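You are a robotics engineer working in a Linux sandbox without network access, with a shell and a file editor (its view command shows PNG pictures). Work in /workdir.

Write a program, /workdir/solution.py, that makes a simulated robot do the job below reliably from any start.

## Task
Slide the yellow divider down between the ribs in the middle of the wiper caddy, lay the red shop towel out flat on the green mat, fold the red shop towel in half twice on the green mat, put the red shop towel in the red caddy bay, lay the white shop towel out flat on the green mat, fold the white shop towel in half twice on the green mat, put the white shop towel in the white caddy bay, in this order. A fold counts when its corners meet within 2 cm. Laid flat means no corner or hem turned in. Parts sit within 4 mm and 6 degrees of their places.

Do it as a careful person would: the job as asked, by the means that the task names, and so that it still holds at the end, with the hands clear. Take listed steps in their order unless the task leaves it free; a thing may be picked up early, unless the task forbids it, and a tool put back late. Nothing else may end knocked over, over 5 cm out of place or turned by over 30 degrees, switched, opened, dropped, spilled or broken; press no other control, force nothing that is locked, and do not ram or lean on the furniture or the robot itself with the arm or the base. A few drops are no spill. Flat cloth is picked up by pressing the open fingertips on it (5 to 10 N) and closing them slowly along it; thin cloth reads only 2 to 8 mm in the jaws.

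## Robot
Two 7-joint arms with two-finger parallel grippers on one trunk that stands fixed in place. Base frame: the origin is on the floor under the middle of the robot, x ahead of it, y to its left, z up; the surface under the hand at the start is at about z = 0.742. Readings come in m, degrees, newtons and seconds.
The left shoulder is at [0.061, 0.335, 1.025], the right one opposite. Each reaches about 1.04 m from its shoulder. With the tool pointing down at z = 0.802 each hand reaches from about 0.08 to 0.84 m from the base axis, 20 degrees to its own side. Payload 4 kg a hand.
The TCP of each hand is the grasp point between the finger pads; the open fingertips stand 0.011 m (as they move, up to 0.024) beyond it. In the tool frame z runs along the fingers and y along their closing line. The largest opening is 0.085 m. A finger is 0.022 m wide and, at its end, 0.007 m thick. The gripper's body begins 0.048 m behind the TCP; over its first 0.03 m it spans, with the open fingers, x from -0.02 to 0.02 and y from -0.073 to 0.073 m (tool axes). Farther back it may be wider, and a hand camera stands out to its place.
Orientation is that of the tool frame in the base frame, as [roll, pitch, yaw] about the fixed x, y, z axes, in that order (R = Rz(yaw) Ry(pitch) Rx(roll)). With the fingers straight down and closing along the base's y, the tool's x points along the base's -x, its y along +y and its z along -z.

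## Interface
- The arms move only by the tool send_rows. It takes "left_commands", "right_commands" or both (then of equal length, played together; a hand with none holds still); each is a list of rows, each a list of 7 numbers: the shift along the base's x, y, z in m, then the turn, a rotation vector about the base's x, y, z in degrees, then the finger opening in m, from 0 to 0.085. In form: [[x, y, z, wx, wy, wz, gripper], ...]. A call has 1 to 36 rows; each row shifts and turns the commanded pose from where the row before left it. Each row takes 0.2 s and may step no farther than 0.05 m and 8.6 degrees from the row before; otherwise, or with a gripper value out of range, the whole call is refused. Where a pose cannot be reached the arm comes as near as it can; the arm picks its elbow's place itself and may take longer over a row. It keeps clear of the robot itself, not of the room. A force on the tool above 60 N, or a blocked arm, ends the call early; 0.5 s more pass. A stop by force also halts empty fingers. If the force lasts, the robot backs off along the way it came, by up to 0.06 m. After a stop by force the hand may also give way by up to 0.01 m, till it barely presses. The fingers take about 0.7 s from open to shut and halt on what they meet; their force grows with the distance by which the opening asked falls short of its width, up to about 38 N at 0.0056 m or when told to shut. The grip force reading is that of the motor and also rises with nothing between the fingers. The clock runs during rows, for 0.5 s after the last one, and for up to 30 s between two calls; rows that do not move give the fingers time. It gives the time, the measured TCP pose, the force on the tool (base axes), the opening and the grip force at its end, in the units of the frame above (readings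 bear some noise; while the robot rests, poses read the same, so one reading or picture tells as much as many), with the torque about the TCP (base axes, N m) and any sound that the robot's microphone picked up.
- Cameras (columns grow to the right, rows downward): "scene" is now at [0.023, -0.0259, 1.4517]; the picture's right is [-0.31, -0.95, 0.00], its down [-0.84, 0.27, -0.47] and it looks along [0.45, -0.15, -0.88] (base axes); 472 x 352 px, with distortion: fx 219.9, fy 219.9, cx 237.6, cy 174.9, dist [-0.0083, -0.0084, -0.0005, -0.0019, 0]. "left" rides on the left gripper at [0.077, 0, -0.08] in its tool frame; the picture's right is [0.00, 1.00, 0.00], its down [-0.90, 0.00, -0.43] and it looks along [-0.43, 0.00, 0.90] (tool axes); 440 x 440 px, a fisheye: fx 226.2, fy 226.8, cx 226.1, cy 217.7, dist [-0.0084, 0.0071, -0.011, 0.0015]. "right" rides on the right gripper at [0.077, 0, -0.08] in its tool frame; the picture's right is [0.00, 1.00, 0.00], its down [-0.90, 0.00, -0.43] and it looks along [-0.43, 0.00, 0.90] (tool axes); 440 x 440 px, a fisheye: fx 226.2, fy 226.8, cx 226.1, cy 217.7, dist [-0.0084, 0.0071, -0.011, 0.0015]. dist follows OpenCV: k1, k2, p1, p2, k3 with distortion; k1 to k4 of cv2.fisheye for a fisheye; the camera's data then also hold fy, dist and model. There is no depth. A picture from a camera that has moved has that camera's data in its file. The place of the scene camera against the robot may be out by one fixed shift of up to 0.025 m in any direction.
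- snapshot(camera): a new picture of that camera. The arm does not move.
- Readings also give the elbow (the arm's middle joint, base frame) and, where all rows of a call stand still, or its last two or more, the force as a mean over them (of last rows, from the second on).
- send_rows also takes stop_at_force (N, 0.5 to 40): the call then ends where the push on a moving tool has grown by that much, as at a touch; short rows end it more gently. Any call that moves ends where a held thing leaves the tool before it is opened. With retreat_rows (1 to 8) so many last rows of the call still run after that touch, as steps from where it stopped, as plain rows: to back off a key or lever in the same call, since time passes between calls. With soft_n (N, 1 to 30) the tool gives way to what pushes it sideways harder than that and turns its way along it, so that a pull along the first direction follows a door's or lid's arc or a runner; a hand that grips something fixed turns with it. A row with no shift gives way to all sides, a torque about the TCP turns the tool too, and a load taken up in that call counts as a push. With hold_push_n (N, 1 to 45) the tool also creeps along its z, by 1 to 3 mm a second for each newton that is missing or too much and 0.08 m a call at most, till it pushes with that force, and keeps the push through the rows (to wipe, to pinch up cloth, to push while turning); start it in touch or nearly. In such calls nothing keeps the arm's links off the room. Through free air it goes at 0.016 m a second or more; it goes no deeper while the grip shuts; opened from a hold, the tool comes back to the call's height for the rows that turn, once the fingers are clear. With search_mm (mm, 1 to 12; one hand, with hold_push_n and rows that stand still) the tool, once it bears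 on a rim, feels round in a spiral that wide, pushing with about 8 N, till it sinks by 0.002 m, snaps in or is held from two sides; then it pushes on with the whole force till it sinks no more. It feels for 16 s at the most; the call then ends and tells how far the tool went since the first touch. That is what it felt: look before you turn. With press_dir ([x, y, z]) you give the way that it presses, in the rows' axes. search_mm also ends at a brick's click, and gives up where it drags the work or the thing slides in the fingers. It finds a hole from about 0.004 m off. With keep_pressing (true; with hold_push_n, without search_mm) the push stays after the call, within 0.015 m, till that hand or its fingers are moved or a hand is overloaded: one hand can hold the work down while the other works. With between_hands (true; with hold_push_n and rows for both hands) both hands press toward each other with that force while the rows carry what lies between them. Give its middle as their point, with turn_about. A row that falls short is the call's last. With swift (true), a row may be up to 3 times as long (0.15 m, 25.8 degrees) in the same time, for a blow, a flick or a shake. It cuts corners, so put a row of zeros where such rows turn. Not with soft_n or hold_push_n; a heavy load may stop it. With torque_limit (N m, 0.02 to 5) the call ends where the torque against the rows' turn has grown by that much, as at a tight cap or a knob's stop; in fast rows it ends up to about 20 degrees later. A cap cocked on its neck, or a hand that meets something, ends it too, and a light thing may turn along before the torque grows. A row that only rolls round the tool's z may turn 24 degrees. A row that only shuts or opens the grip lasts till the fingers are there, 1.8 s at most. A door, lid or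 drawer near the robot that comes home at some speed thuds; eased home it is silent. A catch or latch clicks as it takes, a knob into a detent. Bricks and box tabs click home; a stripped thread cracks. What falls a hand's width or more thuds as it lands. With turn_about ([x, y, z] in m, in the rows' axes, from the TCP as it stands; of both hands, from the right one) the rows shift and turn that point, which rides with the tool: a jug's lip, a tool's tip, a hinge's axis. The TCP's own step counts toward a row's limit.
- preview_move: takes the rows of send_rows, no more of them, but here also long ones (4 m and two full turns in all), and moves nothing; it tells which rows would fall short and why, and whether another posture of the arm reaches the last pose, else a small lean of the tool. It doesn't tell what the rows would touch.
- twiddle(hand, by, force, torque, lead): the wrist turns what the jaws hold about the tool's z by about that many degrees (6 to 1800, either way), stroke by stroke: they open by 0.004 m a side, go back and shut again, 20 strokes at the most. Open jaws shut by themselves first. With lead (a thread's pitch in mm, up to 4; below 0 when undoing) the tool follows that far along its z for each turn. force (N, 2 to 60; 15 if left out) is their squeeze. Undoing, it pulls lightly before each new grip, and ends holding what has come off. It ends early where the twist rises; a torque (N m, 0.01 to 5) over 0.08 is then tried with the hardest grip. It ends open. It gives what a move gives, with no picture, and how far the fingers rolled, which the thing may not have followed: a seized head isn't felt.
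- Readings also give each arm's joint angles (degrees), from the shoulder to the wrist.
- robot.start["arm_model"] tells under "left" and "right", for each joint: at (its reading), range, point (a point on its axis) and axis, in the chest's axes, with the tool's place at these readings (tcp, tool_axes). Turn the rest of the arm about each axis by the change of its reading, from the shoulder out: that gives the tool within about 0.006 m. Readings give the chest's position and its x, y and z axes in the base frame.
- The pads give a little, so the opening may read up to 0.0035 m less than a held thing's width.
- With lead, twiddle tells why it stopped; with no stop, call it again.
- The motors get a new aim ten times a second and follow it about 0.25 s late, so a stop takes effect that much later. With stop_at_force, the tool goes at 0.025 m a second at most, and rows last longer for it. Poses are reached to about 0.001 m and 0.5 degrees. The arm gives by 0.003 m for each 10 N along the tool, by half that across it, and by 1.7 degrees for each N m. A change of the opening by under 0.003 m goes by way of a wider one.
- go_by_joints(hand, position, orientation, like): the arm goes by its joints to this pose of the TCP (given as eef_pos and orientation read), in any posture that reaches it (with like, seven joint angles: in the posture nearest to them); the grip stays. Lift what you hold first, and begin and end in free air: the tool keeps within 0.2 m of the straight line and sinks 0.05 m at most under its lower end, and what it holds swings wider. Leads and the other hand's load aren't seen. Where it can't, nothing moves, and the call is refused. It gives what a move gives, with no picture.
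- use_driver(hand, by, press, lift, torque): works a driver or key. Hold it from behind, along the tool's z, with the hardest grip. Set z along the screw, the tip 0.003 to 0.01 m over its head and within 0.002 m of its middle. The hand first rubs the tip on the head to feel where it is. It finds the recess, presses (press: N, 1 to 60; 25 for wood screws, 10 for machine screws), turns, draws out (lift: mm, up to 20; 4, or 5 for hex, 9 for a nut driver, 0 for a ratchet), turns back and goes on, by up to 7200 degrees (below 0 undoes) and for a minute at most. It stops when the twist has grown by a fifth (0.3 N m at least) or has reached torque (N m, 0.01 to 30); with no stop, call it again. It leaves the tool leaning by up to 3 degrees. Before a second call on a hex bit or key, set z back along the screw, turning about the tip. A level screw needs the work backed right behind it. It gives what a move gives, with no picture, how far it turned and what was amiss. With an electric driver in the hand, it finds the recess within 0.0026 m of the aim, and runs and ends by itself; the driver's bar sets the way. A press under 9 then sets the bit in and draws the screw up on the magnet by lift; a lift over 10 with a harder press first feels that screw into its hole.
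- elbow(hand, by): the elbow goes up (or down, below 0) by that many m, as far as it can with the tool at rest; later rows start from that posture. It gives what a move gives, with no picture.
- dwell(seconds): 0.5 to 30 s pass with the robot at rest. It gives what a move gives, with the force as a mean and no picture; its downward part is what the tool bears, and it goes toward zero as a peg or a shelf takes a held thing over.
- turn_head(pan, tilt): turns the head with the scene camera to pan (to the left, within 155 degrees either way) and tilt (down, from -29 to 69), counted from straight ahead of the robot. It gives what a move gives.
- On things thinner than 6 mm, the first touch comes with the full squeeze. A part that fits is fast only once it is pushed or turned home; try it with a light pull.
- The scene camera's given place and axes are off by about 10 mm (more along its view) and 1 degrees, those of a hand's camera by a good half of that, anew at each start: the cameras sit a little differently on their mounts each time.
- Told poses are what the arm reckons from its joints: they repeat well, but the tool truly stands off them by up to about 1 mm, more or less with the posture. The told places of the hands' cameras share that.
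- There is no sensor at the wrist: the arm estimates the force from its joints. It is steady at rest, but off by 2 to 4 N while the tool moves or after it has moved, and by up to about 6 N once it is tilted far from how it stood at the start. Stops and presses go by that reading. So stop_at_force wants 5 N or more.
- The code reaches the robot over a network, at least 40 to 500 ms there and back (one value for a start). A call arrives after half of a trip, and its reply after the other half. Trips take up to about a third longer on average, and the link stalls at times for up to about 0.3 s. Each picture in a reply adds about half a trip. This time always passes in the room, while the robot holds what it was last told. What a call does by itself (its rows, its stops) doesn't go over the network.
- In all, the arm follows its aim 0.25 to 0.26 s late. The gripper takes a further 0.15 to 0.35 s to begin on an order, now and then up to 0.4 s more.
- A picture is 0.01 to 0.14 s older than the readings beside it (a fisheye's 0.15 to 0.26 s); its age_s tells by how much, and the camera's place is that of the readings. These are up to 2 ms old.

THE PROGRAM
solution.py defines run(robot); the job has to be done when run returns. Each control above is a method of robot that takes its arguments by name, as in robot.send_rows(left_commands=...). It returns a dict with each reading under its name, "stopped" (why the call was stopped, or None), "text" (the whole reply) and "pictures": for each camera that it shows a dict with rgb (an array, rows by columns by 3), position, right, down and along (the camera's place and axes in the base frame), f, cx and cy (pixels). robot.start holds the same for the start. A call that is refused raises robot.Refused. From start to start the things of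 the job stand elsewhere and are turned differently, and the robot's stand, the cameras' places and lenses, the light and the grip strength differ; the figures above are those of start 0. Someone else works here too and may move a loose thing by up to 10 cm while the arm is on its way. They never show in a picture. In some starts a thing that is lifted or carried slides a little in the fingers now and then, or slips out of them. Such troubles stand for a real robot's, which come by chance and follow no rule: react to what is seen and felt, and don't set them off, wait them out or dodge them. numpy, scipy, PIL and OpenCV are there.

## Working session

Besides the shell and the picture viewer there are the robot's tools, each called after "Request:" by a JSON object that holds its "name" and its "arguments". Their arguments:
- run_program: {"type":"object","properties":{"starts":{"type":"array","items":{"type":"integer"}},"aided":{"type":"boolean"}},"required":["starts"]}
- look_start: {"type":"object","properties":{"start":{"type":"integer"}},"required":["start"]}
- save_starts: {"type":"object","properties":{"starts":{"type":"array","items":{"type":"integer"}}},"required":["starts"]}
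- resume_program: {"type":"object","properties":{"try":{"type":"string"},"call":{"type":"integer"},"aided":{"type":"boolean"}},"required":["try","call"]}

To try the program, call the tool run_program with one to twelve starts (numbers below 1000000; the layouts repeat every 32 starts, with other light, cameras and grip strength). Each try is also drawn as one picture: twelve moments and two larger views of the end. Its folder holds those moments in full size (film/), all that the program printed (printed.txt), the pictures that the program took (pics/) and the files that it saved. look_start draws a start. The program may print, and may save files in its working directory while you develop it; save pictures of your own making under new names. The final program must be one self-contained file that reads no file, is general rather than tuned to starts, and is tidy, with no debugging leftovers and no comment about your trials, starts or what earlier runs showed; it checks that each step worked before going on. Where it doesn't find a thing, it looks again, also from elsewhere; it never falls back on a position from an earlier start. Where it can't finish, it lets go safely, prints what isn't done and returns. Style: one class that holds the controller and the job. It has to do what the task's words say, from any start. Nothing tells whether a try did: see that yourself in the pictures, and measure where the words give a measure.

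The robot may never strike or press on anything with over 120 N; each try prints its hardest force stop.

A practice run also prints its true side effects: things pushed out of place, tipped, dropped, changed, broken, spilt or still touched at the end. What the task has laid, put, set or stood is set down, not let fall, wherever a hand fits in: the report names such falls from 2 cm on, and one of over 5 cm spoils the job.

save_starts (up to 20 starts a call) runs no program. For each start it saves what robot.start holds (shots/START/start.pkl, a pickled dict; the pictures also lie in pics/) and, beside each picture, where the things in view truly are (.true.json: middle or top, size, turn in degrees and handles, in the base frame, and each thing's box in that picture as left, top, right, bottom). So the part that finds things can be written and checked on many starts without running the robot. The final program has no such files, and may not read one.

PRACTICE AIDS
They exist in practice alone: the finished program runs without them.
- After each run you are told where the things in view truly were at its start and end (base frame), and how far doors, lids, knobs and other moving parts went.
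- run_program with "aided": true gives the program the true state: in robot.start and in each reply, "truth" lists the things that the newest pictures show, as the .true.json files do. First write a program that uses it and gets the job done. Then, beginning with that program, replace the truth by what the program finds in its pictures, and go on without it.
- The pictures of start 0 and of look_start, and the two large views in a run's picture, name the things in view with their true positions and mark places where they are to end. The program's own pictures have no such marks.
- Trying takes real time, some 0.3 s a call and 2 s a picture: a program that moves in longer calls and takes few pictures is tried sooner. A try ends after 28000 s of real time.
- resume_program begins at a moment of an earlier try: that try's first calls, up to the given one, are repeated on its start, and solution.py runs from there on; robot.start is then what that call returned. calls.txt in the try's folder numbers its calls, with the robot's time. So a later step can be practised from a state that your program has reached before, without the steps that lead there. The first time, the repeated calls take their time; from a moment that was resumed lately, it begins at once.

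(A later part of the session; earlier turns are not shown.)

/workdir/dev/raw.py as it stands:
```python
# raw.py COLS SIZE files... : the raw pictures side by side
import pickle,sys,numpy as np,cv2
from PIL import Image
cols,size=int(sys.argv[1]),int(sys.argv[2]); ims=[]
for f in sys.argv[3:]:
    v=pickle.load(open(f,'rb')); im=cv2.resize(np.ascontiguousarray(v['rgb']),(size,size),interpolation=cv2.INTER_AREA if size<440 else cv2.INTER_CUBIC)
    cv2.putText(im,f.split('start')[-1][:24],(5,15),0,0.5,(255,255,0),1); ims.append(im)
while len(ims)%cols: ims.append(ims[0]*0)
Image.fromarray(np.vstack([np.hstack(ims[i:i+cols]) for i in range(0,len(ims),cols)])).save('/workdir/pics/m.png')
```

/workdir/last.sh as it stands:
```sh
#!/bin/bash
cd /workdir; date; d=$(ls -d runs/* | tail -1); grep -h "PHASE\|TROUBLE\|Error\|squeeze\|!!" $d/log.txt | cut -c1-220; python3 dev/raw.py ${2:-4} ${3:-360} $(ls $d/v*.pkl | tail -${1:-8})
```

Request:
{"name": "resume_program", "arguments": {"try": "070_start1", "call": 78, "aided": true}}

```text
start 1: the program ran to its end; ended at 245 s after 30 calls; force stops 0; side effects: none; picture: runs/081_start1/film.png
truly, at the start (base frame, m): yellow divider middle [0.764, -0.128, 0.774], turned -91.0 degrees; red shop towel middle [0.404, 0.232, 0.754], its own corners [[0.333, 0.3, 0.747], [0.352, 0.215, 0.766], [0.497, 0.167, 0.741], [0.465, 0.313, 0.741]], 27% lying open; green mat top [0.483, -0.09, 0.742], turned -90.0 degrees; red caddy bay top [0.62, -0.425, 0.744], turned -90.0 degrees; white shop towel middle [0.653, 0.291, 0.751], its own corners [[0.562, 0.201, 0.741], [0.713, 0.191, 0.741], [0.751, 0.347, 0.741], [0.627, 0.369, 0.76]], 33% lying open; white caddy bay top [0.42, -0.425, 0.744], turned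 -90.0 degrees; wiper caddy middle [0.52, -0.425, 0.762], turned -90.0 degrees; divider rest middle [0.764, -0.128, 0.751], turned -91.0 degrees
truly, at the end (base frame, m): yellow divider middle [0.52, -0.424, 0.774], turned -90.0 degrees; red shop towel middle [0.538, 0.003, 0.748], its own corners [[0.611, 0.089, 0.743], [0.532, -0.068, 0.762], [0.598, 0.092, 0.754], [0.61, 0.077, 0.746]], 26% lying open; green mat top [0.483, -0.09, 0.742], turned -90.0 degrees; red caddy bay top [0.62, -0.425, 0.744], turned -90.0 degrees; white shop towel middle [0.653, 0.291, 0.751], its own corners [[0.562, 0.201, 0.741], [0.713, 0.191, 0.741], [0.751, 0.347, 0.741], [0.627, 0.37, 0.76]], 33% lying open; white caddy bay top [0.42, -0.425, 0.744], turned -90.0 degrees; divider rest middle [0.764, -0.128, 0.751], turned -91.0 degrees; wiper caddy middle [0.52, -0.425, 0.762], turned -90.0 degrees
```

```bash
cd /workdir && ./last.sh
```

```text
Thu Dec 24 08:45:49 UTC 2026
   PHASE flat red t 0 sides [302. 294. 292. 300.] diag [426. 414.] z [1. 1. 1. 4.] top 0.75 open 0.99
[5] t=188.3 squeeze<pinch | l10 [0.4951, 0.0588, 0.7672] F=[-1.3, 0.1, 7.3] gap=2.0 g=43.8 j7=36 | r10 [0.5103, -0.2064, 0.7672] F=[-0.4, 0.1, 8.5] gap=2.0 g=43.6 j7=50
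   PHASE F1 max 12 x [  4   0  -4  -2] y [-147 -149 143 154] z [  1   2   5   1] at [618 -63] top 0.757 0.51 gap 85.1 85.1
[18] t=222.5 squeeze<pinch | l13 [0.5021, -0.1873, 0.7691] F=[3.0, -3.7, 10.2] gap=2.0 g=43.7 j7=96 | r13 [0.5998, -0.1791, 0.7672] F=[-4.1, -3.4, 13.5] gap=2.0 g=44.0 j7=-3
   PHASE pinched max 293 x [ -4   4  -0   1] y [-151 -122 130 142] z [  1   7   5   1] at [609 -53] top 0.763 0.47 gap 2.0 1.7
   PHASE hanging max 272 x [-54  19  17  18] y [-154 -52  96 108] z [  1  79   5   1] at [592 -20] top 0.836 0.38 gap 2.0 1.7
   PHASE laid max 180 x [-55  13  21  21] y [-110  19  40  52] z [ 21  17   5   1] at [589  37] top 0.781 0.25 gap 2.0 1.7
   PHASE F2 max 177 x [-56  10  22  23] y [-116  44  30  42] z [ 20  12   4   1] at [588  48] top 0.774 0.26 gap 85.1 85.1
```

View /workdir/pics/m.png

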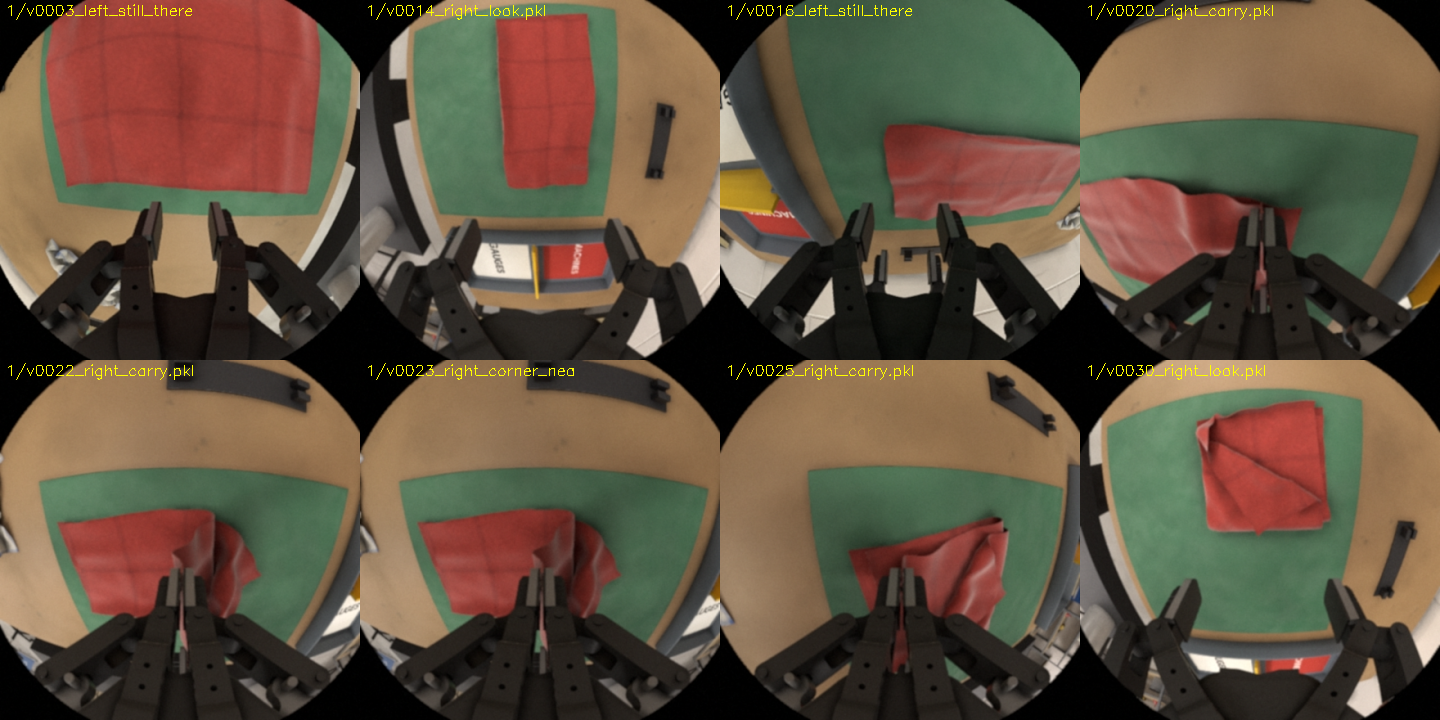

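```bash
cd /workdir && ls && wc -l src/*.py && cat src/00_head.py src/10_motion.py
```

```text
__pycache__
crop.py
dev
f1.py
fv.py
hv.py
last.sh
lg.sh
mk.sh
mont.py
nf.py
ov.py
ph.sh
pics
runs
sh.py
shots
show_truth.py
sm.sh
solution.py
src
src_v1
src_v10
src_v2
src_v3
src_v4
src_v5
src_v6
src_v7
src_v8
src_v9
ss.py
st.py
stack.py
start0
tv.py
v.sh
va.py
zoom.py
   96 src/00_head.py
  184 src/10_motion.py
  153 src/20_camera.py
   90 src/30_mat.py
  116 src/40_divider.py
  245 src/41_divider.py
   86 src/50_towel.py
  311 src/60_spread.py
  139 src/70_fold.py
   56 src/80_job.py
    4 src/90_run.py
 1480 total
"""Fits the divider into the wiper caddy, then spreads, folds and stows both shop towels."""
import itertools

import cv2
import numpy as np
from scipy.ndimage import gaussian_filter1d
from scipy.optimize import least_squares
from scipy.spatial.transform import Rotation

HANDS = ("left", "right")
SIDE = {"left": 1.0, "right": -1.0}
OTHER = {"left": "right", "right": "left"}

# The robot (m). A pose is [x, y, z, yaw, lean x, lean y, opening]: the yaw turns the hand that
# points straight down, and the lean (degrees) tips its wrist toward +x or +y.
SHOULDER = np.array([0.06, 0.33, 1.025])
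WRIST_TO_TCP = 0.31
WRIST_RANGE = (0.275, 0.718)
POINTING_DOWN = Rotation.from_euler("xyz", [180, 0, 180], degrees=True)
PARKED_JOINTS = [-30.0, 21.0, 0.0, 87.0, 0.0, 72.0, 120.0]
DOWN = [0.0, 0.0, -1.0]
OPEN = 0.085
FINGERTIP = 0.024
FINGER_WIDTH = 0.022

# The things (m).
MAT_Z = 0.742
TABLE_Z = MAT_Z - 0.002
TRAVEL_Z = MAT_Z + 0.13
MAT_SIZE = np.array([0.365, 0.4])
TOWEL_SIDE = 0.298
TOUCH_Z = MAT_Z + FINGERTIP + 0.003
PINCH_GAP = 0.045
TAIL = 0.014
LANDING = (30.0, 0.004)
BARE_HEM = 0.01
FOLD_GAP = 0.034
TAUT = 0.004
LAND_UP = 0.0
F2_OFFSET = 0.02
F2_LEANS = (30.0, 8.0)
CREASE_SCOOP = {"width": 0.03, "beyond": 0.007, "lean": 3.0, "push": 10.0, "drift": 1.0}
HEM_SCOOP = {"width": 0.042, "beyond": 0.005, "lean": 3.0, "push": 12.0, "drift": 0.95}
END_GAP = 0.046
END_BEYOND = 0.006
END_LEAN = 3.0
END_PUSH = 11.0
END_DRIFT = 1.1
END_INSETS = (0.026, 0.02)
END_SPLAY = 21.0
END_APEX = 0.075
END_TILT = 30.0
END_AIM = 0.01
END_LOOSE = 0.025
FOLD_DRAG = 0.03
FOLD_TILT = 30.0
STOW_GAP = 0.04
STOW_BEYOND = 0.007
STOW_ASIDE = 0.012
STOW_DRIFT = 1.1
SQUEEZE_STEP = 0.005
DIVIDER_SIZE = np.array([0.194, 0.006, 0.06])
DIVIDER_CORNERS = np.array(list(itertools.product((-0.5, 0.5), repeat=3))) * DIVIDER_SIZE
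# How freely a fit shifts (m) and turns (degrees) the divider on its length, thickness and height.
STANDING = np.array([0.03, 0.03, 0.0003, 0.2, 0.2, 10.0])
LOOSE = np.array([0.03, 0.03, 0.03, 30.0, 15.0, 15.0])
HELD = np.array([0.02, 0.003, 0.0001, 0.1, 0.05, 1.0])
SEATED = np.array([0.003, 0.0005, 0.02, 0.1, 3.0, 0.1])
CADDY_FLOOR_Z = TABLE_Z + 0.004
CADDY_RIM_Z = TABLE_Z + 0.045
SEATED_Z = CADDY_FLOOR_Z + DIVIDER_SIZE[2] / 2
CADDY_SIZE = np.array([0.4, 0.204])
BAY_OFFSET = 0.1
LABEL_SIZE = np.array([0.165, 0.17])

# Colours as log(R/G) and log(B/G), counted from the table top's.
TABLE_TINT = np.array([0.2, -0.28])
TINTS = (("table", (0.0, 0.0)), ("green", (-0.57, 0.04)), ("red", (0.5, 0.22)),
         ("white", (-0.18, 0.26)), ("yellow", (0.03, -0.8)), ("yellow", (-0.17, -0.27)))


class TowelJob:
    """Moves the two arms, reads their cameras and does the job step by step.

    A step that goes wrong raises RuntimeError; the caller makes the hands safe and tries again.
    """

    def __init__(self, robot):
        self.robot = robot
        self.now = robot.start
        self.aim = {hand: self.measured(hand, 0.0, OPEN) for hand in HANDS}
        self.mount_error = {hand: np.zeros(6) for hand in HANDS}
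        self.survey = []
        self.mat = None
        self.caddy = None

    # ------------------------------------------------------------------ poses

    @staticmethod
    def rotation(pose):
        lean = Rotation.from_rotvec([-pose[5], pose[4], 0.0], degrees=True)
        return lean * Rotation.from_euler("z", pose[3], degrees=True) * POINTING_DOWN

    @staticmethod
    def unit(degrees):
        return np.array([np.cos(np.radians(degrees)), np.sin(np.radians(degrees))])

    @staticmethod
    def bearing(vector):
        return float(np.degrees(np.arctan2(vector[1], vector[0])))

    @staticmethod
    def nearest_turn(angle, to, period=360.0):
        return angle + period * np.round((to - angle) / period)

    @staticmethod
    def altered(pose, by=(0.0, 0.0, 0.0), z=None, gap=None):
        pose = np.array(pose, float)
        pose[:len(by)] += by
        if z is not None:
            pose[2] = z
        if gap is not None:
            pose[6] = gap
        return pose

    def pose_of(self, at, rotation, near_yaw, gap):
        up = -rotation.apply([0.0, 0.0, 1.0])
        lean = np.degrees(np.arccos(np.clip(up[2], -1, 1))) * up[:2] / (np.hypot(*up[:2]) + 1e-12)
        pose = np.r_[at, 0.0, lean, gap]
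        yaw = (self.rotation(pose).inv() * rotation).as_rotvec(degrees=True)[2]
        pose[3] = self.nearest_turn(-yaw, near_yaw)
        return pose

    def measured(self, hand, near_yaw=None, gap=None):
        rotation = Rotation.from_euler("xyz", self.now[hand + "_orientation"], degrees=True)
        if near_yaw is None:
            near_yaw, gap = self.aim[hand][3], self.aim[hand][6]
        return self.pose_of(self.now[hand + "_eef_pos"], rotation, near_yaw, gap)

    @staticmethod
    def tipping(axis):
        """The least rotation that takes the vertical onto the line of this axis."""
        hinge = np.cross([0.0, 0.0, np.sign(axis[2])], axis)
        return Rotation.from_rotvec(hinge / np.sinc(np.arccos(min(abs(axis[2]), 1.0)) / np.pi))

    def turned(self, pose, turn, about):
        return self.pose_of(about + turn.apply(pose[:3] - about), turn * self.rotation(pose), pose[3], pose[6])

    def backed_off(self, pose, distance):
        return self.altered(pose, by=self.rotation(pose).apply([0.0, 0.0, -distance]))

    def shortfall(self, hand, pose):
        """The shift that brings the wrist of this pose into the range that the arm serves."""
        arm = pose[:3] - self.rotation(pose).apply([0.0, 0.0, WRIST_TO_TCP]) - SHOULDER * [1.0, SIDE[hand], 1.0]
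        length = np.linalg.norm(arm)
        return arm * (np.clip(length, *WRIST_RANGE) / length - 1.0)

    def overreach(self, hand, pose):
        return np.linalg.norm(self.shortfall(hand, pose))

    def within_reach(self, hand, pose):
        shift = self.shortfall(hand, pose)
        return self.altered(pose, by=shift * max(1.0 - 0.006 / (np.linalg.norm(shift) + 1e-9), 0.0))

    def reach(self, hand, at, yaw, gap, lean=(0.0, 0.0), pivot=FINGERTIP):
        """An upright hand at `at`, leaned as far as it takes about a point `pivot` below its TCP."""
        inward = SHOULDER[:2] * [1.0, SIDE[hand]] - np.asarray(at[:2])
        inward /= np.linalg.norm(inward)
        poses = []
        for more in sorted(range(-20, 46), key=abs):
            pose = np.r_[at, yaw, lean + more * inward, gap]
            pose[:3] -= self.rotation(pose).apply([0.0, 0.0, pivot]) + [0.0, 0.0, pivot]
            if not self.overreach(hand, pose):
                return pose
            poses.append(pose)
        return min(poses, key=lambda pose: self.overreach(hand, pose))

    def gap(self, hand):
        return self.now[hand + "_finger_gap"]

    def force(self, hand):
        return np.array(self.now[hand + "_wrist_force"])

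    # ------------------------------------------------------------------ moving

    def plan(self, legs):
        """Cuts legs into rows of poses. A leg holds a pose for each hand that moves, and may hold
        `step` (m a row), `rows` (the least number) and `ramp` (the opening changes gradually)."""
        hands = [hand for hand in HANDS if any(hand in leg for leg in legs)]
        tracks = {hand: [self.aim[hand]] for hand in hands}
        for leg in legs:
            ends = {hand: (tracks[hand][-1], leg.get(hand, tracks[hand][-1])) for hand in hands}
            count = leg.get("rows", 1)
            for start, end in ends.values():
                turn = abs(end[3] - start[3]) + np.linalg.norm(end[4:6] - start[4:6])
                count = max(count, np.linalg.norm(end[:3] - start[:3]) / leg.get("step", 0.042),
                            turn / 8.2)
            count = int(np.ceil(count))
            for hand, (start, end) in ends.items():
                for pose in np.linspace(start, end, count + 1)[1:]:
                    pose = self.within_reach(hand, pose) if hand in leg else pose
                    tracks[hand].append(pose if leg.get("ramp") else self.altered(pose, gap=end[6]))
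        return tracks

    def rows_of(self, track):
        return [[*map(float, end[:3] - start[:3]),
                 *map(float, (self.rotation(end) * self.rotation(start).inv()).as_rotvec(degrees=True)),
                 float(np.clip(end[6], 0.0, OPEN))] for start, end in zip(track, track[1:])]

    def attempt(self, *legs, **options):
        """Plays the legs, and tells whether they were played to their end."""
        tracks = self.plan(legs)
        for first in range(0, len(next(iter(tracks.values()))) - 1, 36):
            parts = {hand: track[first:first + 37] for hand, track in tracks.items()}
            rows = {hand + "_commands": self.rows_of(part) for hand, part in parts.items()}
            self.now = self.robot.send_rows(**rows, **options)
            cut = bool(self.now["stopped"]) or "out of reach" in self.now["text"]
            for hand, part in parts.items():
                self.follow(hand, part, cut, "hold_push_n" in options)
            if cut:
                return False
        return True

    def follow(self, hand, track, cut, pushed):
        """Keeps the aim in step with the robot's own commanded pose."""
        if cut:
            here = np.array(self.now[hand + "_eef_pos"])
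            rotation = Rotation.from_euler("xyz", self.now[hand + "_orientation"], degrees=True)
            reached = min(track, key=lambda pose: np.linalg.norm(pose[:3] - here)
                          + 0.1 * (self.rotation(pose) * rotation.inv()).magnitude())
            self.aim[hand] = self.measured(hand, reached[3], reached[6])
            return
        self.aim[hand] = track[-1].copy()
        actual = self.measured(hand)
        if pushed:
            self.aim[hand][2] = actual[2] - 0.0008 * self.force(hand)[2]
        elif np.linalg.norm(self.force(hand)) < 3.5:
            if np.linalg.norm(actual[:3] - self.aim[hand][:3]) > 0.002:
                self.aim[hand][:3] = actual[:3]
            if np.linalg.norm(actual[3:6] - self.aim[hand][3:6]) > 0.8:
                self.aim[hand][3:6] = actual[3:6]

    def move(self, *legs, **options):
        if not self.attempt(*legs, **options):
            raise RuntimeError(self.now["stopped"] or "a pose was out of reach")

    def parking(self, hand):
        """A pose out of the other arm's way."""
        return self.reach(hand, [0.45, 0.55 * SIDE[hand], MAT_Z + 0.27], 90.0 * SIDE[hand], OPEN)

    def unwind(self, hand):
        """Parks the hand by way of its joints, which brings the arm into its roomiest posture."""
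        pose = self.parking(hand)
        orientation = self.rotation(pose).as_euler("xyz", degrees=True)
        try:
            self.now = self.robot.go_by_joints(hand=hand, position=pose[:3].tolist(),
                                               orientation=orientation.tolist(), like=PARKED_JOINTS)
        except self.robot.Refused:
            return
        self.aim[hand] = self.measured(hand, pose[3], self.aim[hand][6])

    def fly(self, settle=0, **goals):
        """Takes empty hands to their goals, rising clear of the things on the table first."""
        for last in (False, True):
            low = [hand for hand in goals if self.aim[hand][2] < TRAVEL_Z - 0.01]
            legs = [{hand: self.altered(self.aim[hand], z=TRAVEL_Z) for hand in low}] if low else []
            legs.append({hand: self.altered(goal, z=max(goal[2], TRAVEL_Z)) for hand, goal in goals.items()})
            if any(goal[2] < TRAVEL_Z for goal in goals.values()):
                legs.append({**goals, "step": 0.03})
            if settle:
                legs.append({**goals, "rows": settle})
            if self.attempt(*legs):
                return
            if last or self.now["stopped"]:
                raise RuntimeError(self.now["stopped"] or "a pose was out of reach")
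            self.attempt({hand: self.altered(self.aim[hand], z=max(self.aim[hand][2], TRAVEL_Z + 0.08))
                          for hand in goals})
            for hand in goals:
                self.unwind(hand)
```

```bash
cd /workdir && cat src/50_towel.py src/60_spread.py
```

```text
    # ------------------------------------------------------------------ seeing the towels

    def towel_in(self, view, colour):
        """The outline of the towel that lies on the table or the mat, or None."""
        cell = 0.002
        rgb, seen, places = self.top_view(view, self.on_mat(0.1, 0.15), 0.55, MAT_Z + 0.002, cell)
        bare = (self.mask_of(rgb, "table") | self.mask_of(rgb, "green")) & seen
        room = np.zeros(seen.shape, np.uint8)
        for patch in self.patches(cv2.erode(bare.astype(np.uint8), np.ones((3, 3))))[:1]:
            cv2.fillConvexPoly(room, cv2.convexHull(cv2.findNonZero(patch.astype(np.uint8))), 1)
        room = seen & (room > 0)
        if self.caddy is not None:
            away = self.unit(self.nearest_turn(self.caddy[2] + 90, self.bearing(self.caddy[:2] - self.mat[:2]), 180))
            room &= self.outside_box(places - 0.15 * away, self.caddy, CADDY_SIZE + 0.3) > 0.006
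        cloth = (self.mask_of(rgb, colour) & room).astype(np.uint8)
        cloth = cv2.morphologyEx(cloth, cv2.MORPH_CLOSE, np.ones((3, 3)))
        cloth = cv2.morphologyEx(cloth, cv2.MORPH_OPEN, np.ones((2, 2)), anchor=(0, 0))
        for patch in self.patches(cloth, 0.008 / cell ** 2):
            rim = (cv2.dilate(patch.astype(np.uint8), np.ones((9, 9))) > 0) & ~patch
            if bare[rim].mean() > 0.5 and cloth[patch].mean() > 0.75 and patch.sum() * cell ** 2 < 0.11:
                return self.outline_of(view, patch, places)
        return None

    def outline_of(self, view, patch, places):
        """The border of a patch of the top view, each point moved onto the edge in the picture."""
        contour = cv2.findContours(patch.astype(np.uint8), cv2.RETR_EXTERNAL, cv2.CHAIN_APPROX_NONE)[0][0]
        points = places[contour[:, 0, 1], contour[:, 0, 0]]
        along = np.roll(points, -3, axis=0) - np.roll(points, 3, axis=0)
        across = along[:, ::-1] * [1.0, -1.0] / (np.linalg.norm(along, axis=1, keepdims=True) + 1e-9)
        offsets = np.linspace(-0.007, 0.007, 29)
        probes = points[:, None] + offsets[:, None] * across[:, None]
        rgb, _ = self.sample(view, np.dstack([probes, np.full(probes.shape[:2], MAT_Z + 0.002)]))
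        near, far = rgb[:, :3].mean(axis=1), rgb[:, -3:].mean(axis=1)
        share = np.einsum("ijk,ik->ij", rgb - near[:, None], far - near) / (np.sum((far - near) ** 2, axis=1) + 1e-6)[:, None]
        shifts = [np.interp(0.5, np.maximum.accumulate(row), offsets) for row in share]
        return gaussian_filter1d(points + np.clip(shifts, -0.004, 0.004)[:, None] * across, 0.7, axis=0, mode="wrap")

    def locate_towel(self, colour, place=None, height=0.38):
        """The towel's outline, seen from above."""
        def finder(view):
            return self.towel_in(view, colour)

        if place is None:
            place = self.search(finder, colour + " towel", self.survey[::-1]).mean(axis=0)
        return self.look_down_on(place, height, finder, colour + " towel")[1]

    @staticmethod
    def area_of(outline):
        return cv2.contourArea(np.float32(outline * 1000)) * 1e-6

    @staticmethod
    def depth_in(outline, point):
        """How far a point lies inside an outline."""
        return cv2.pointPolygonTest(np.float32(outline * 1000), (1000 * float(point[0]), 1000 * float(point[1])), True) / 1000

    def corners_of(self, outline):
        """The largest quadrilateral in the outline's hull: far left, near left, near right, far right."""
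        hull = outline[cv2.convexHull(np.float32(outline * 1000), returnPoints=False)[:, 0]]
        spans = hull[None] - hull[:, None]
        areas = spans[:, :, None, 0] * spans[:, None, :, 1] - spans[:, :, None, 1] * spans[:, None, :, 0]
        first, third = np.unravel_index(np.argmax(np.ptp(areas, axis=2)), areas.shape[:2])
        corners = hull[[first, np.argmin(areas[first, third]), third, np.argmax(areas[first, third])]]
        return max((np.roll(corners, -k, axis=0) for k in range(4)),
                   key=lambda c: (c[0] + c[1] - c[2] - c[3])[1] + (c[0] + c[3] - c[1] - c[2])[0])

    @staticmethod
    def sides_of(corners):
        return np.linalg.norm(corners - np.roll(corners, -1, axis=0), axis=1)

    def overhang(self, outline):
        """How far an outline stands out over the mat's edge."""
        return self.outside_box(outline, self.mat, MAT_SIZE).max()

    def tip_angles(self, outline):
        """The angle of the outline at each of its four corners; one that is turned in is blunt."""
        ahead, behind = np.roll(outline, 7, axis=0) - outline, np.roll(outline, -7, axis=0) - outline
        cosines = np.sum(ahead * behind, axis=1) / np.linalg.norm(ahead, axis=1) / np.linalg.norm(behind, axis=1)
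        return np.degrees(np.arccos([cosines[np.linalg.norm(outline - corner, axis=1) < 0.008].max()
                                     for corner in self.corners_of(outline)]))

    def unevenness(self, outline):
        """How far the outline is from the whole square on the mat; up to 1 the towel lies flat."""
        return max((TOWEL_SIDE - self.sides_of(self.corners_of(outline)).min()) / 0.015,
                   (TOWEL_SIDE - np.sqrt(self.area_of(outline))) / 0.0095,
                   (self.tip_angles(outline).max() - 90) / 28, 1.2 + self.overhang(outline) / 0.01)

    # ------------------------------------------------------------------ pinching cloth

    def bite(self, outline, corner, outward, inward, tail):
        """Where the jaws' middle goes at a corner, with up to `tail` of cloth beyond the outer
        finger. The jaws close along `outward`, and `inward` leads from the corner along that hem."""
        offsets = np.arange(0.05, -0.15, -0.002)
        for aside in np.arange(0.009, 0.06, 0.003):
            on = np.array([self.depth_in(outline, corner + aside * inward + k * outward) > 0 for k in offsets])
            hem = int(np.argmax(on))
            spare = 0.002 * np.argmin(np.r_[on[hem:], False]) - PINCH_GAP - 0.006
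            if spare >= 0.005:
                return corner + (aside + 0.004) * inward + (offsets[hem] - min(tail, spare) - PINCH_GAP / 2) * outward
        return corner + 0.025 * (inward - outward)

    @staticmethod
    def fingertip(gap):
        """How far the fingertips stand beyond the TCP at this opening."""
        return FINGERTIP - 0.013 * (gap / OPEN) ** 2.5

    def tip_of(self, pose):
        return pose[:3] + self.rotation(pose).apply([0.0, 0.0, self.fingertip(pose[6])])

    def touching(self, hand, at, yaws, gap=PINCH_GAP, liked=0.0, tilt=(0.0, 0.0)):
        """The pose that sets both fingertips down at `at`. To reach it the hand may lean, but only
        about the jaws' closing line, since both fingers have to bear on the cloth."""
        poses = []
        for lean, yaw in itertools.product(sorted(range(-24, 46, 3), key=lambda lean: abs(lean - liked)), yaws):
            pose = np.r_[at, MAT_Z + 0.003, yaw, lean * self.unit(yaw) + tilt, gap]
            pose[:3] -= self.rotation(pose).apply([0.0, 0.0, self.fingertip(gap)])
            edge = np.clip(lean / 10, -1, 1) * FINGER_WIDTH / 2 * np.cos(np.radians(lean))
            pose[:3] += np.r_[-0.6 * edge * self.unit(yaw), FINGER_WIDTH / 2 * abs(np.sin(np.radians(lean)))]
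            poses.append(pose)
        return min(poses, key=lambda pose: max(self.overreach(hand, pose), 0.003))

    def still_there(self, hand, colour, outline):
        """Whether the hand's camera sees the towel where its outline was."""
        rgb, seen, places = self.top_view(self.shoot(hand), self.aim[hand], 0.09, MAT_Z + 0.006, 0.004)
        depth = np.apply_along_axis(lambda point: self.depth_in(outline, point), 2, places)
        bare = (self.mask_of(rgb, "table") | self.mask_of(rgb, "green"))[seen & (depth > 0.008)]
        cloth = self.mask_of(rgb, colour)[seen & (depth < -0.015) & (depth > -0.03)]
        return bare.sum() <= 0.1 * bare.size and cloth.sum() <= 0.35 * cloth.size

    def pinch(self, colour, outline, grasps, push=8.0, drift=(0.0, 0.0)):
        """Presses the open fingertips of one or both hands on the cloth and draws them together."""
        self.set_on(colour, outline, grasps)
        self.squeeze(grasps, push, drift)

    def set_on(self, colour, outline, grasps, waiting=None):
        """Sets the open fingertips down on the towel, after a look whether it has been moved."""
        goals = {hand: self.altered(grasps[hand], by=[0.0, 0.0, 0.06]) if hand in grasps else self.parking(hand)
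                 for hand in HANDS if not self.holds_cloth(hand)}
        self.fly(settle=1, **{**goals, **(waiting or {})})
        if not self.still_there(next(iter(grasps)), colour, outline):
            raise RuntimeError(f"the {colour} towel was not where it had been seen")
        self.move({**{hand: self.altered(pose, by=[0.0, 0.0, 0.012]) for hand, pose in grasps.items()}, "step": 0.02},
                  {**grasps, "step": 0.006})

    def squeeze(self, grasps, push, drift=(0.0, 0.0)):
        """Shuts the jaws slowly while they press on the cloth, then eases off and grips firmly."""
        width = max(self.aim[hand][6] for hand in grasps)
        for settle in (4, 1, 1):
            gap = max(map(self.gap, grasps))
            legs = [{**self.raised(grasps, 0.0, gap), "rows": settle}]
            for left in np.linspace(gap, 0.0, max(int(gap / SQUEEZE_STEP), 1) + 1)[1:]:
                shift = np.r_[np.multiply(drift, (gap - left) / width), self.fingertip(left) - self.fingertip(gap)]
                legs.append({hand: self.altered(self.aim[hand], by=shift, gap=left) for hand in grasps})
            if self.attempt(*legs, hold_push_n=push, press_dir=DOWN) or max(map(self.gap, grasps)) < 0.012:
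                break
        self.take_hold(grasps)
        if min(map(self.gap, grasps)) < 0.001:
            raise RuntimeError("a pinch caught nothing")

    def take_hold(self, hands):
        """Eases the shut fingers off the mat and makes them grip firmly."""
        eased = {hand: self.altered(self.aim[hand], z=self.measured(hand)[2] + 0.001, gap=0.0) for hand in hands}
        self.let_go({**eased, "rows": 2})
        for _ in range(2):
            weak = [hand for hand in hands if self.now[hand + "_grasp_force"] < 13]
            if weak:
                self.attempt({hand: self.altered(eased[hand], gap=self.gap(hand) + 0.0032) for hand in weak},
                             {hand: eased[hand] for hand in weak})
        for hand in hands:
            self.aim[hand][6] = 0.0

    def scoop(self, hand, colour, outline, edge, way, width, beyond, lean, push, drift):
        """Takes all layers at an edge that faces `way`: the inner finger holds them down, and the
        outer one scrapes over the mat from `beyond` the edge and curls them up."""
        out = self.unit(way)
        for _ in range(2):
            edge = edge + self.depth_in(outline, edge) * out
        yaw = self.nearest_turn(way + 90, 100 * SIDE[hand], 180)
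        grasp = self.touching(hand, edge - (width / 2 - beyond) * out, [yaw], width, tilt=lean * out)
        self.pinch(colour, outline, {hand: grasp}, push, -drift * (width / 2 - 0.003) * out)

    def holds_cloth(self, hand):
        return self.aim[hand][6] == 0.0 and self.gap(hand) > 0.0008

    def raised(self, hands, height, gap=None):
        return {hand: self.altered(self.aim[hand], by=[0.0, 0.0, height], gap=gap) for hand in hands}

    def carry(self, *legs):
        """Moves with cloth in the jaws, and checks that it is still there."""
        hands = [hand for hand in HANDS if any(hand in leg for leg in legs)]
        if not self.attempt(*legs) or min(map(self.gap, hands)) < 0.0008:
            raise RuntimeError(self.now["stopped"] or "the cloth could not be carried there")

    def let_go(self, *legs, **options):
        """Plays legs in which the jaws give up the cloth, also past a stop for that very reason."""
        for leg in legs:
            if not self.attempt(leg, **options) and "left the tool" in (self.now["stopped"] or ""):
                self.attempt(leg, **options)

    # ------------------------------------------------------------------ spreading with one hand

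    def towel_place(self):
        """Where on the mat a flat towel is best in reach of both hands."""
        return self.on_mat(np.clip((0.533 - self.mat[0]) / 3, -0.015, 0.015), np.clip(-self.mat[1] / 5, 0.0, 0.028))

    def tip_grasp(self, hand, outline, tip, outward, inward):
        outward = self.unit(self.bearing(outward))
        across = self.unit(self.nearest_turn(self.bearing(outward) + 90, self.bearing(inward), 180))
        yaws = [self.nearest_turn(self.bearing(outward) + 90, turn * SIDE[hand], 180) for turn in (80, 160)]
        return self.touching(hand, self.bite(outline, tip, outward, across, 0.006), yaws)

    def drag(self, colour, outline):
        """Draws the towel onto the mat by its leading corner, which pulls the hems there straight."""
        middle = outline.mean(axis=0)
        hand = "left" if middle[1] > self.mat[1] - 0.03 else "right"
        lead = -SIDE[hand] * self.unit(self.mat[2] + 90)
        way = 1 if (middle - self.mat[:2]) @ self.unit(self.mat[2]) < 0.08 else -1
        ahead = way * self.unit(self.mat[2])
        corner = max(self.corners_of(outline), key=lambda point: point @ (ahead + lead))
        outward = self.unit(self.bearing(corner - middle)) + 0.7 * lead
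        self.pinch(colour, outline, {hand: self.tip_grasp(hand, outline, corner, outward, -ahead)})
        self.carry({**self.raised([hand], 0.05), "step": 0.025})
        end = self.towel_place() + (0.09 - 0.015 * way) * ahead + 0.115 * lead
        entry = end - 0.235 * lead + np.clip((self.aim[hand][:2] - end) @ ahead, -0.2, 0.0) * ahead
        self.trail(hand, entry, 0.09, end)

    def shake_out(self, colour, outline, shunned):
        """Lifts the bunched towel by a tip till it hangs free, and trails it over the mat."""
        middle, choices = outline.mean(axis=0), []
        for hand, tip in itertools.product(HANDS, self.corners_of(outline)):
            grasp = self.tip_grasp(hand, outline, tip, tip - middle, self.mat[:2] - tip)
            score = np.linalg.norm(tip - middle) + (tip - middle) @ [-0.1, 0.1] + 0.02 * SIDE[hand]
            score -= 20 * self.overreach(hand, grasp) + max(self.overhang(tip[None]), 0.0)
            score -= 0.1 * sum(np.linalg.norm(tip - place) < 0.03 for place in shunned)
            choices.append((score, hand, grasp, tip))
        _, hand, grasp, tip = max(choices, key=lambda choice: choice[0])
        shunned.append(tip)
        self.pinch(colour, outline, {hand: grasp})
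        self.carry({**self.raised([hand], 0.15), "step": 0.03})
        self.hang_and_trail(hand)

    def hang_and_trail(self, hand):
        start, end = (0.26, -0.16) if hand == "left" else (-0.18, 0.21)
        left = self.unit(self.mat[2] + 90)
        self.trail(hand, self.towel_place() + start * left, 0.39, self.towel_place() + end * left)

    def trail(self, hand, entry, height, end):
        """Takes what the hand holds from over `entry` down to `end`, and lets it go there."""
        path = [[*entry, TOUCH_Z + height], [*(0.77 * end + 0.23 * entry), TOUCH_Z + 0.05], [*end, TOUCH_Z + 0.006]]
        self.attempt(*({hand: self.reach(hand, point, self.aim[hand][3], 0.0), "step": 0.035} for point in path))
        if self.aim[hand][2] > TOUCH_Z + 0.03:
            self.attempt({hand: self.reach(hand, path[-1], self.aim[hand][3], 0.0), "step": 0.035})
        self.let_go({**self.raised([hand], 0.0, PINCH_GAP), "rows": 3})

    # ------------------------------------------------------------------ spreading with both hands

    @staticmethod
    def splay(spacing):
        """How far both hands lean apart at this spacing, so that their cameras stay clear."""
        return np.clip((0.235 - spacing) / 0.0034, 0.0, 24.0)

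    def pair_places(self, ahead, spacing):
        middle = self.towel_place() + ahead * self.unit(self.mat[2])
        return {hand: middle + SIDE[hand] * spacing / 2 * self.unit(self.mat[2] + 90) for hand in HANDS}

    def pair_at(self, ahead, height, spacing, tilt=0.0):
        """Both hands side by side, `ahead` of the middle of the towel's place and this high over it."""
        yaws = {hand: self.mat[2] + 90 * SIDE[hand] for hand in HANDS}
        return {hand: self.reach(hand, [*at, TOUCH_Z + height], yaws[hand], 0.0,
                                 self.splay(spacing) * self.unit(yaws[hand]) + tilt * self.unit(self.mat[2]))
                for hand, at in self.pair_places(ahead, spacing).items()}

    def spacing_of(self, poses):
        """The distance between the fingertips of both hands in these poses."""
        return np.linalg.norm((self.tip_of(poses["left"]) - self.tip_of(poses["right"]))[:2])

    def hem_grasps(self, outline, ends, way):
        """The pinches at the left and right ends of a far hem (way 1) or a near one (way -1)."""
        along = self.bearing(ends[0] - ends[1])
        places = [self.bite(outline, end, way * self.unit(along - 90), -SIDE[hand] * self.unit(along), TAIL)
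                  for hand, end in zip(HANDS, ends)]
        splay = self.splay(np.linalg.norm(places[0] - places[1]))
        return {hand: self.touching(hand, at, [along - 90 + 90 * SIDE[hand]], liked=splay)
                for hand, at in zip(HANDS, places)}

    def choose_hem(self, outline, liked, shunned):
        """The way, the grasps and the middle of the edge that both hands can best take, or None."""
        choices = []
        for pair in itertools.combinations(self.corners_of(outline), 2):
            ends = np.array(sorted(pair, key=lambda point: -point[1]))
            along, length = self.bearing(ends[0] - ends[1]), np.linalg.norm(ends[0] - ends[1])
            if abs(along - 90) > 55 or length < 0.19 or self.overhang(ends) > 0.06:
                continue
            beyond = (outline - ends[0]) @ self.unit(along - 90)
            way = 1 if beyond.max() < -beyond.min() else -1
            grasps = self.hem_grasps(outline, ends, way)
            tried = sum(np.linalg.norm(ends.mean(axis=0) - place) < 0.03 for place in shunned)
            if tried < 2 and self.spacing_of(grasps) > 0.16 and max(self.overreach(hand, grasps[hand]) for hand in HANDS) < 0.004:
                cost = abs(along - 90) / 45 + (way != liked) + abs(length - TOWEL_SIDE) / 0.05 + 0.5 * tried
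                choices.append((cost + (way * beyond).max() / 0.05, way, grasps, ends.mean(axis=0)))
        return min(choices, key=lambda choice: choice[0])[1:] if choices else None

    def hang_and_lay(self, colour, outline, way, grasps):
        """Lifts the towel by two corners till it hangs free, draws it taut and lays it down."""
        spacing = self.spacing_of(grasps) - 0.012
        widest = TOWEL_SIDE - 0.023 if self.area_of(outline) > 0.8 * TOWEL_SIDE ** 2 else 0.36
        self.pinch(colour, outline, grasps)
        self.carry({**self.raised(HANDS, 0.03), "step": 0.015},
                   self.pair_at(0.0, 0.2, spacing), self.pair_at(-0.19 * way, 0.29, spacing), {"rows": 2})
        if spacing < widest:
            self.attempt({**self.pair_at(-0.19 * way, 0.29, widest), "step": 0.003}, stop_at_force=7)
        spacing = self.spacing_of(self.aim) - 0.005
        tilt, retreat = LANDING
        self.carry({**self.pair_at(-0.19 * way, 0.26, spacing), "step": 0.02},
                   {**self.pair_at(0.02 * way, 0.055, spacing, -tilt * way), "step": 0.03},
                   {**self.pair_at((0.087 - TAIL + retreat) * way, TAIL + 0.004, spacing, -tilt * way), "step": 0.015},
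                   {"rows": 1}, {**self.pair_at((0.087 - TAIL) * way, 0.003, spacing, -tilt * way), "step": 0.008})
        self.stroke_out(way, spacing)

    def stroke_out(self, way, spacing):
        """Presses the pinched hem on the mat and draws its pleat flat between the parting fingers."""
        def pressing(ahead, gap, wider=0.0):
            return {hand: self.touching(hand, at, [self.mat[2] + 90 * SIDE[hand]], gap, self.splay(spacing))
                    for hand, at in self.pair_places((ahead - TAIL) * way, spacing + wider).items()}

        self.carry(pressing(0.087, 0.0))
        self.attempt({**pressing(0.087, 0.0), "rows": 4}, {**pressing(0.125, 0.04, 0.003), "rows": 7, "ramp": True},
                     {**pressing(0.142, 0.068, 0.005), "rows": 6, "ramp": True}, {"rows": 2}, hold_push_n=7)
        self.let_go({**self.raised(HANDS, 0.03, 0.068), "step": 0.015})

    def pull_apart(self, ends, length):
        """Presses a fingertip on each end of a diagonal and draws it out to this length."""
        along = self.unit(self.bearing(ends[0] - ends[1]))
        stroke = (length - np.linalg.norm(ends[0] - ends[1])) / 2

        def tips(out, height=0.0):
            return {hand: self.reach(hand, [*(end + SIDE[hand] * (out - 0.033) * along), TOUCH_Z + height], 90 * SIDE[hand], 0.0)
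                    for hand, end in zip(HANDS, ends)}

        self.fly(**tips(0.0, 0.025))
        self.move({**tips(0.0), "step": 0.01})
        self.attempt({**tips(0.0), "rows": 4}, {**tips(stroke + 0.003), "step": 0.003}, {"rows": 1},
                     hold_push_n=8, press_dir=DOWN)
        self.move({**tips(stroke, -0.002)}, {**tips(stroke, 0.03), "step": 0.01})

    def square_up(self, colour, outline):
        """Draws out the short diagonal of a towel that lies askew; gives its new outline."""
        corners = self.corners_of(outline)
        short, long = sorted((corners[[0, 2]], corners[[1, 3]]), key=lambda ends: np.linalg.norm(ends[0] - ends[1]))
        if np.linalg.norm(long[0] - long[1]) - np.linalg.norm(short[0] - short[1]) < 0.012:
            return outline
        self.pull_apart(short, 0.428)
        return self.locate_towel(colour, outline.mean(axis=0))

    def give_up_cloth(self):
        """Lays down on the mat whatever cloth the hands hold, and opens them."""
        holding = [hand for hand in HANDS if self.holds_cloth(hand)]
        raised = [hand for hand in holding if self.aim[hand][2] > TOUCH_Z + 0.05]
        if len(raised) == 1:
            hand, other = raised[0], OTHER[raised[0]]
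            self.attempt({other: self.altered(self.aim[other], z=max(self.aim[other][2], TRAVEL_Z), gap=OPEN)})
            self.attempt({other: self.parking(other)})
            self.hang_and_trail(hand)
        elif raised:
            shift = self.towel_place() - (self.aim["left"][:2] + self.aim["right"][:2]) / 2
            self.attempt({**{hand: self.altered(self.aim[hand], by=shift, z=TOUCH_Z + 0.02) for hand in HANDS}, "step": 0.03})
        self.let_go({**{hand: self.altered(self.aim[hand], gap=max(self.aim[hand][6], PINCH_GAP))
                        for hand in HANDS}, "rows": 3})

    def spread(self, colour, outline):
        """Lays the towel out flat on the mat and gives its outline."""
        shunned, best, idle, way = [], 0.0, 0, 1
        for turn in range(24):
            if self.unevenness(outline) < 1.0 + 0.05 * max(turn - 8, 0):
                outline = self.square_up(colour, outline)
                if self.unevenness(outline) < 1.15 + 0.05 * max(turn - 8, 0):
                    return outline
            openness = self.area_of(outline) / TOWEL_SIDE ** 2
            idle = 0 if openness > min(best + 0.03, 0.75) else idle + 1
            best = max(best, openness)
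            hem = self.choose_hem(outline, way, shunned) if idle < 4 else None
            try:
                if hem is not None:
                    shunned.append(hem[2])
                    self.hang_and_lay(colour, outline, *hem[:2])
                elif self.overhang(outline.mean(axis=0)[None]) > 0.0:
                    self.drag(colour, outline)
                else:
                    best = 0.0
                    self.shake_out(colour, outline, shunned)
                place, way, shunned = self.towel_place(), 1 if hem is None else -hem[0], []
            except RuntimeError as trouble:
                print(f"Spreading the {colour} towel again: {trouble}")
                self.give_up_cloth()
                place = outline.mean(axis=0)
            outline = self.locate_towel(colour, place)
        raise RuntimeError(f"the {colour} towel could not be laid flat")
```

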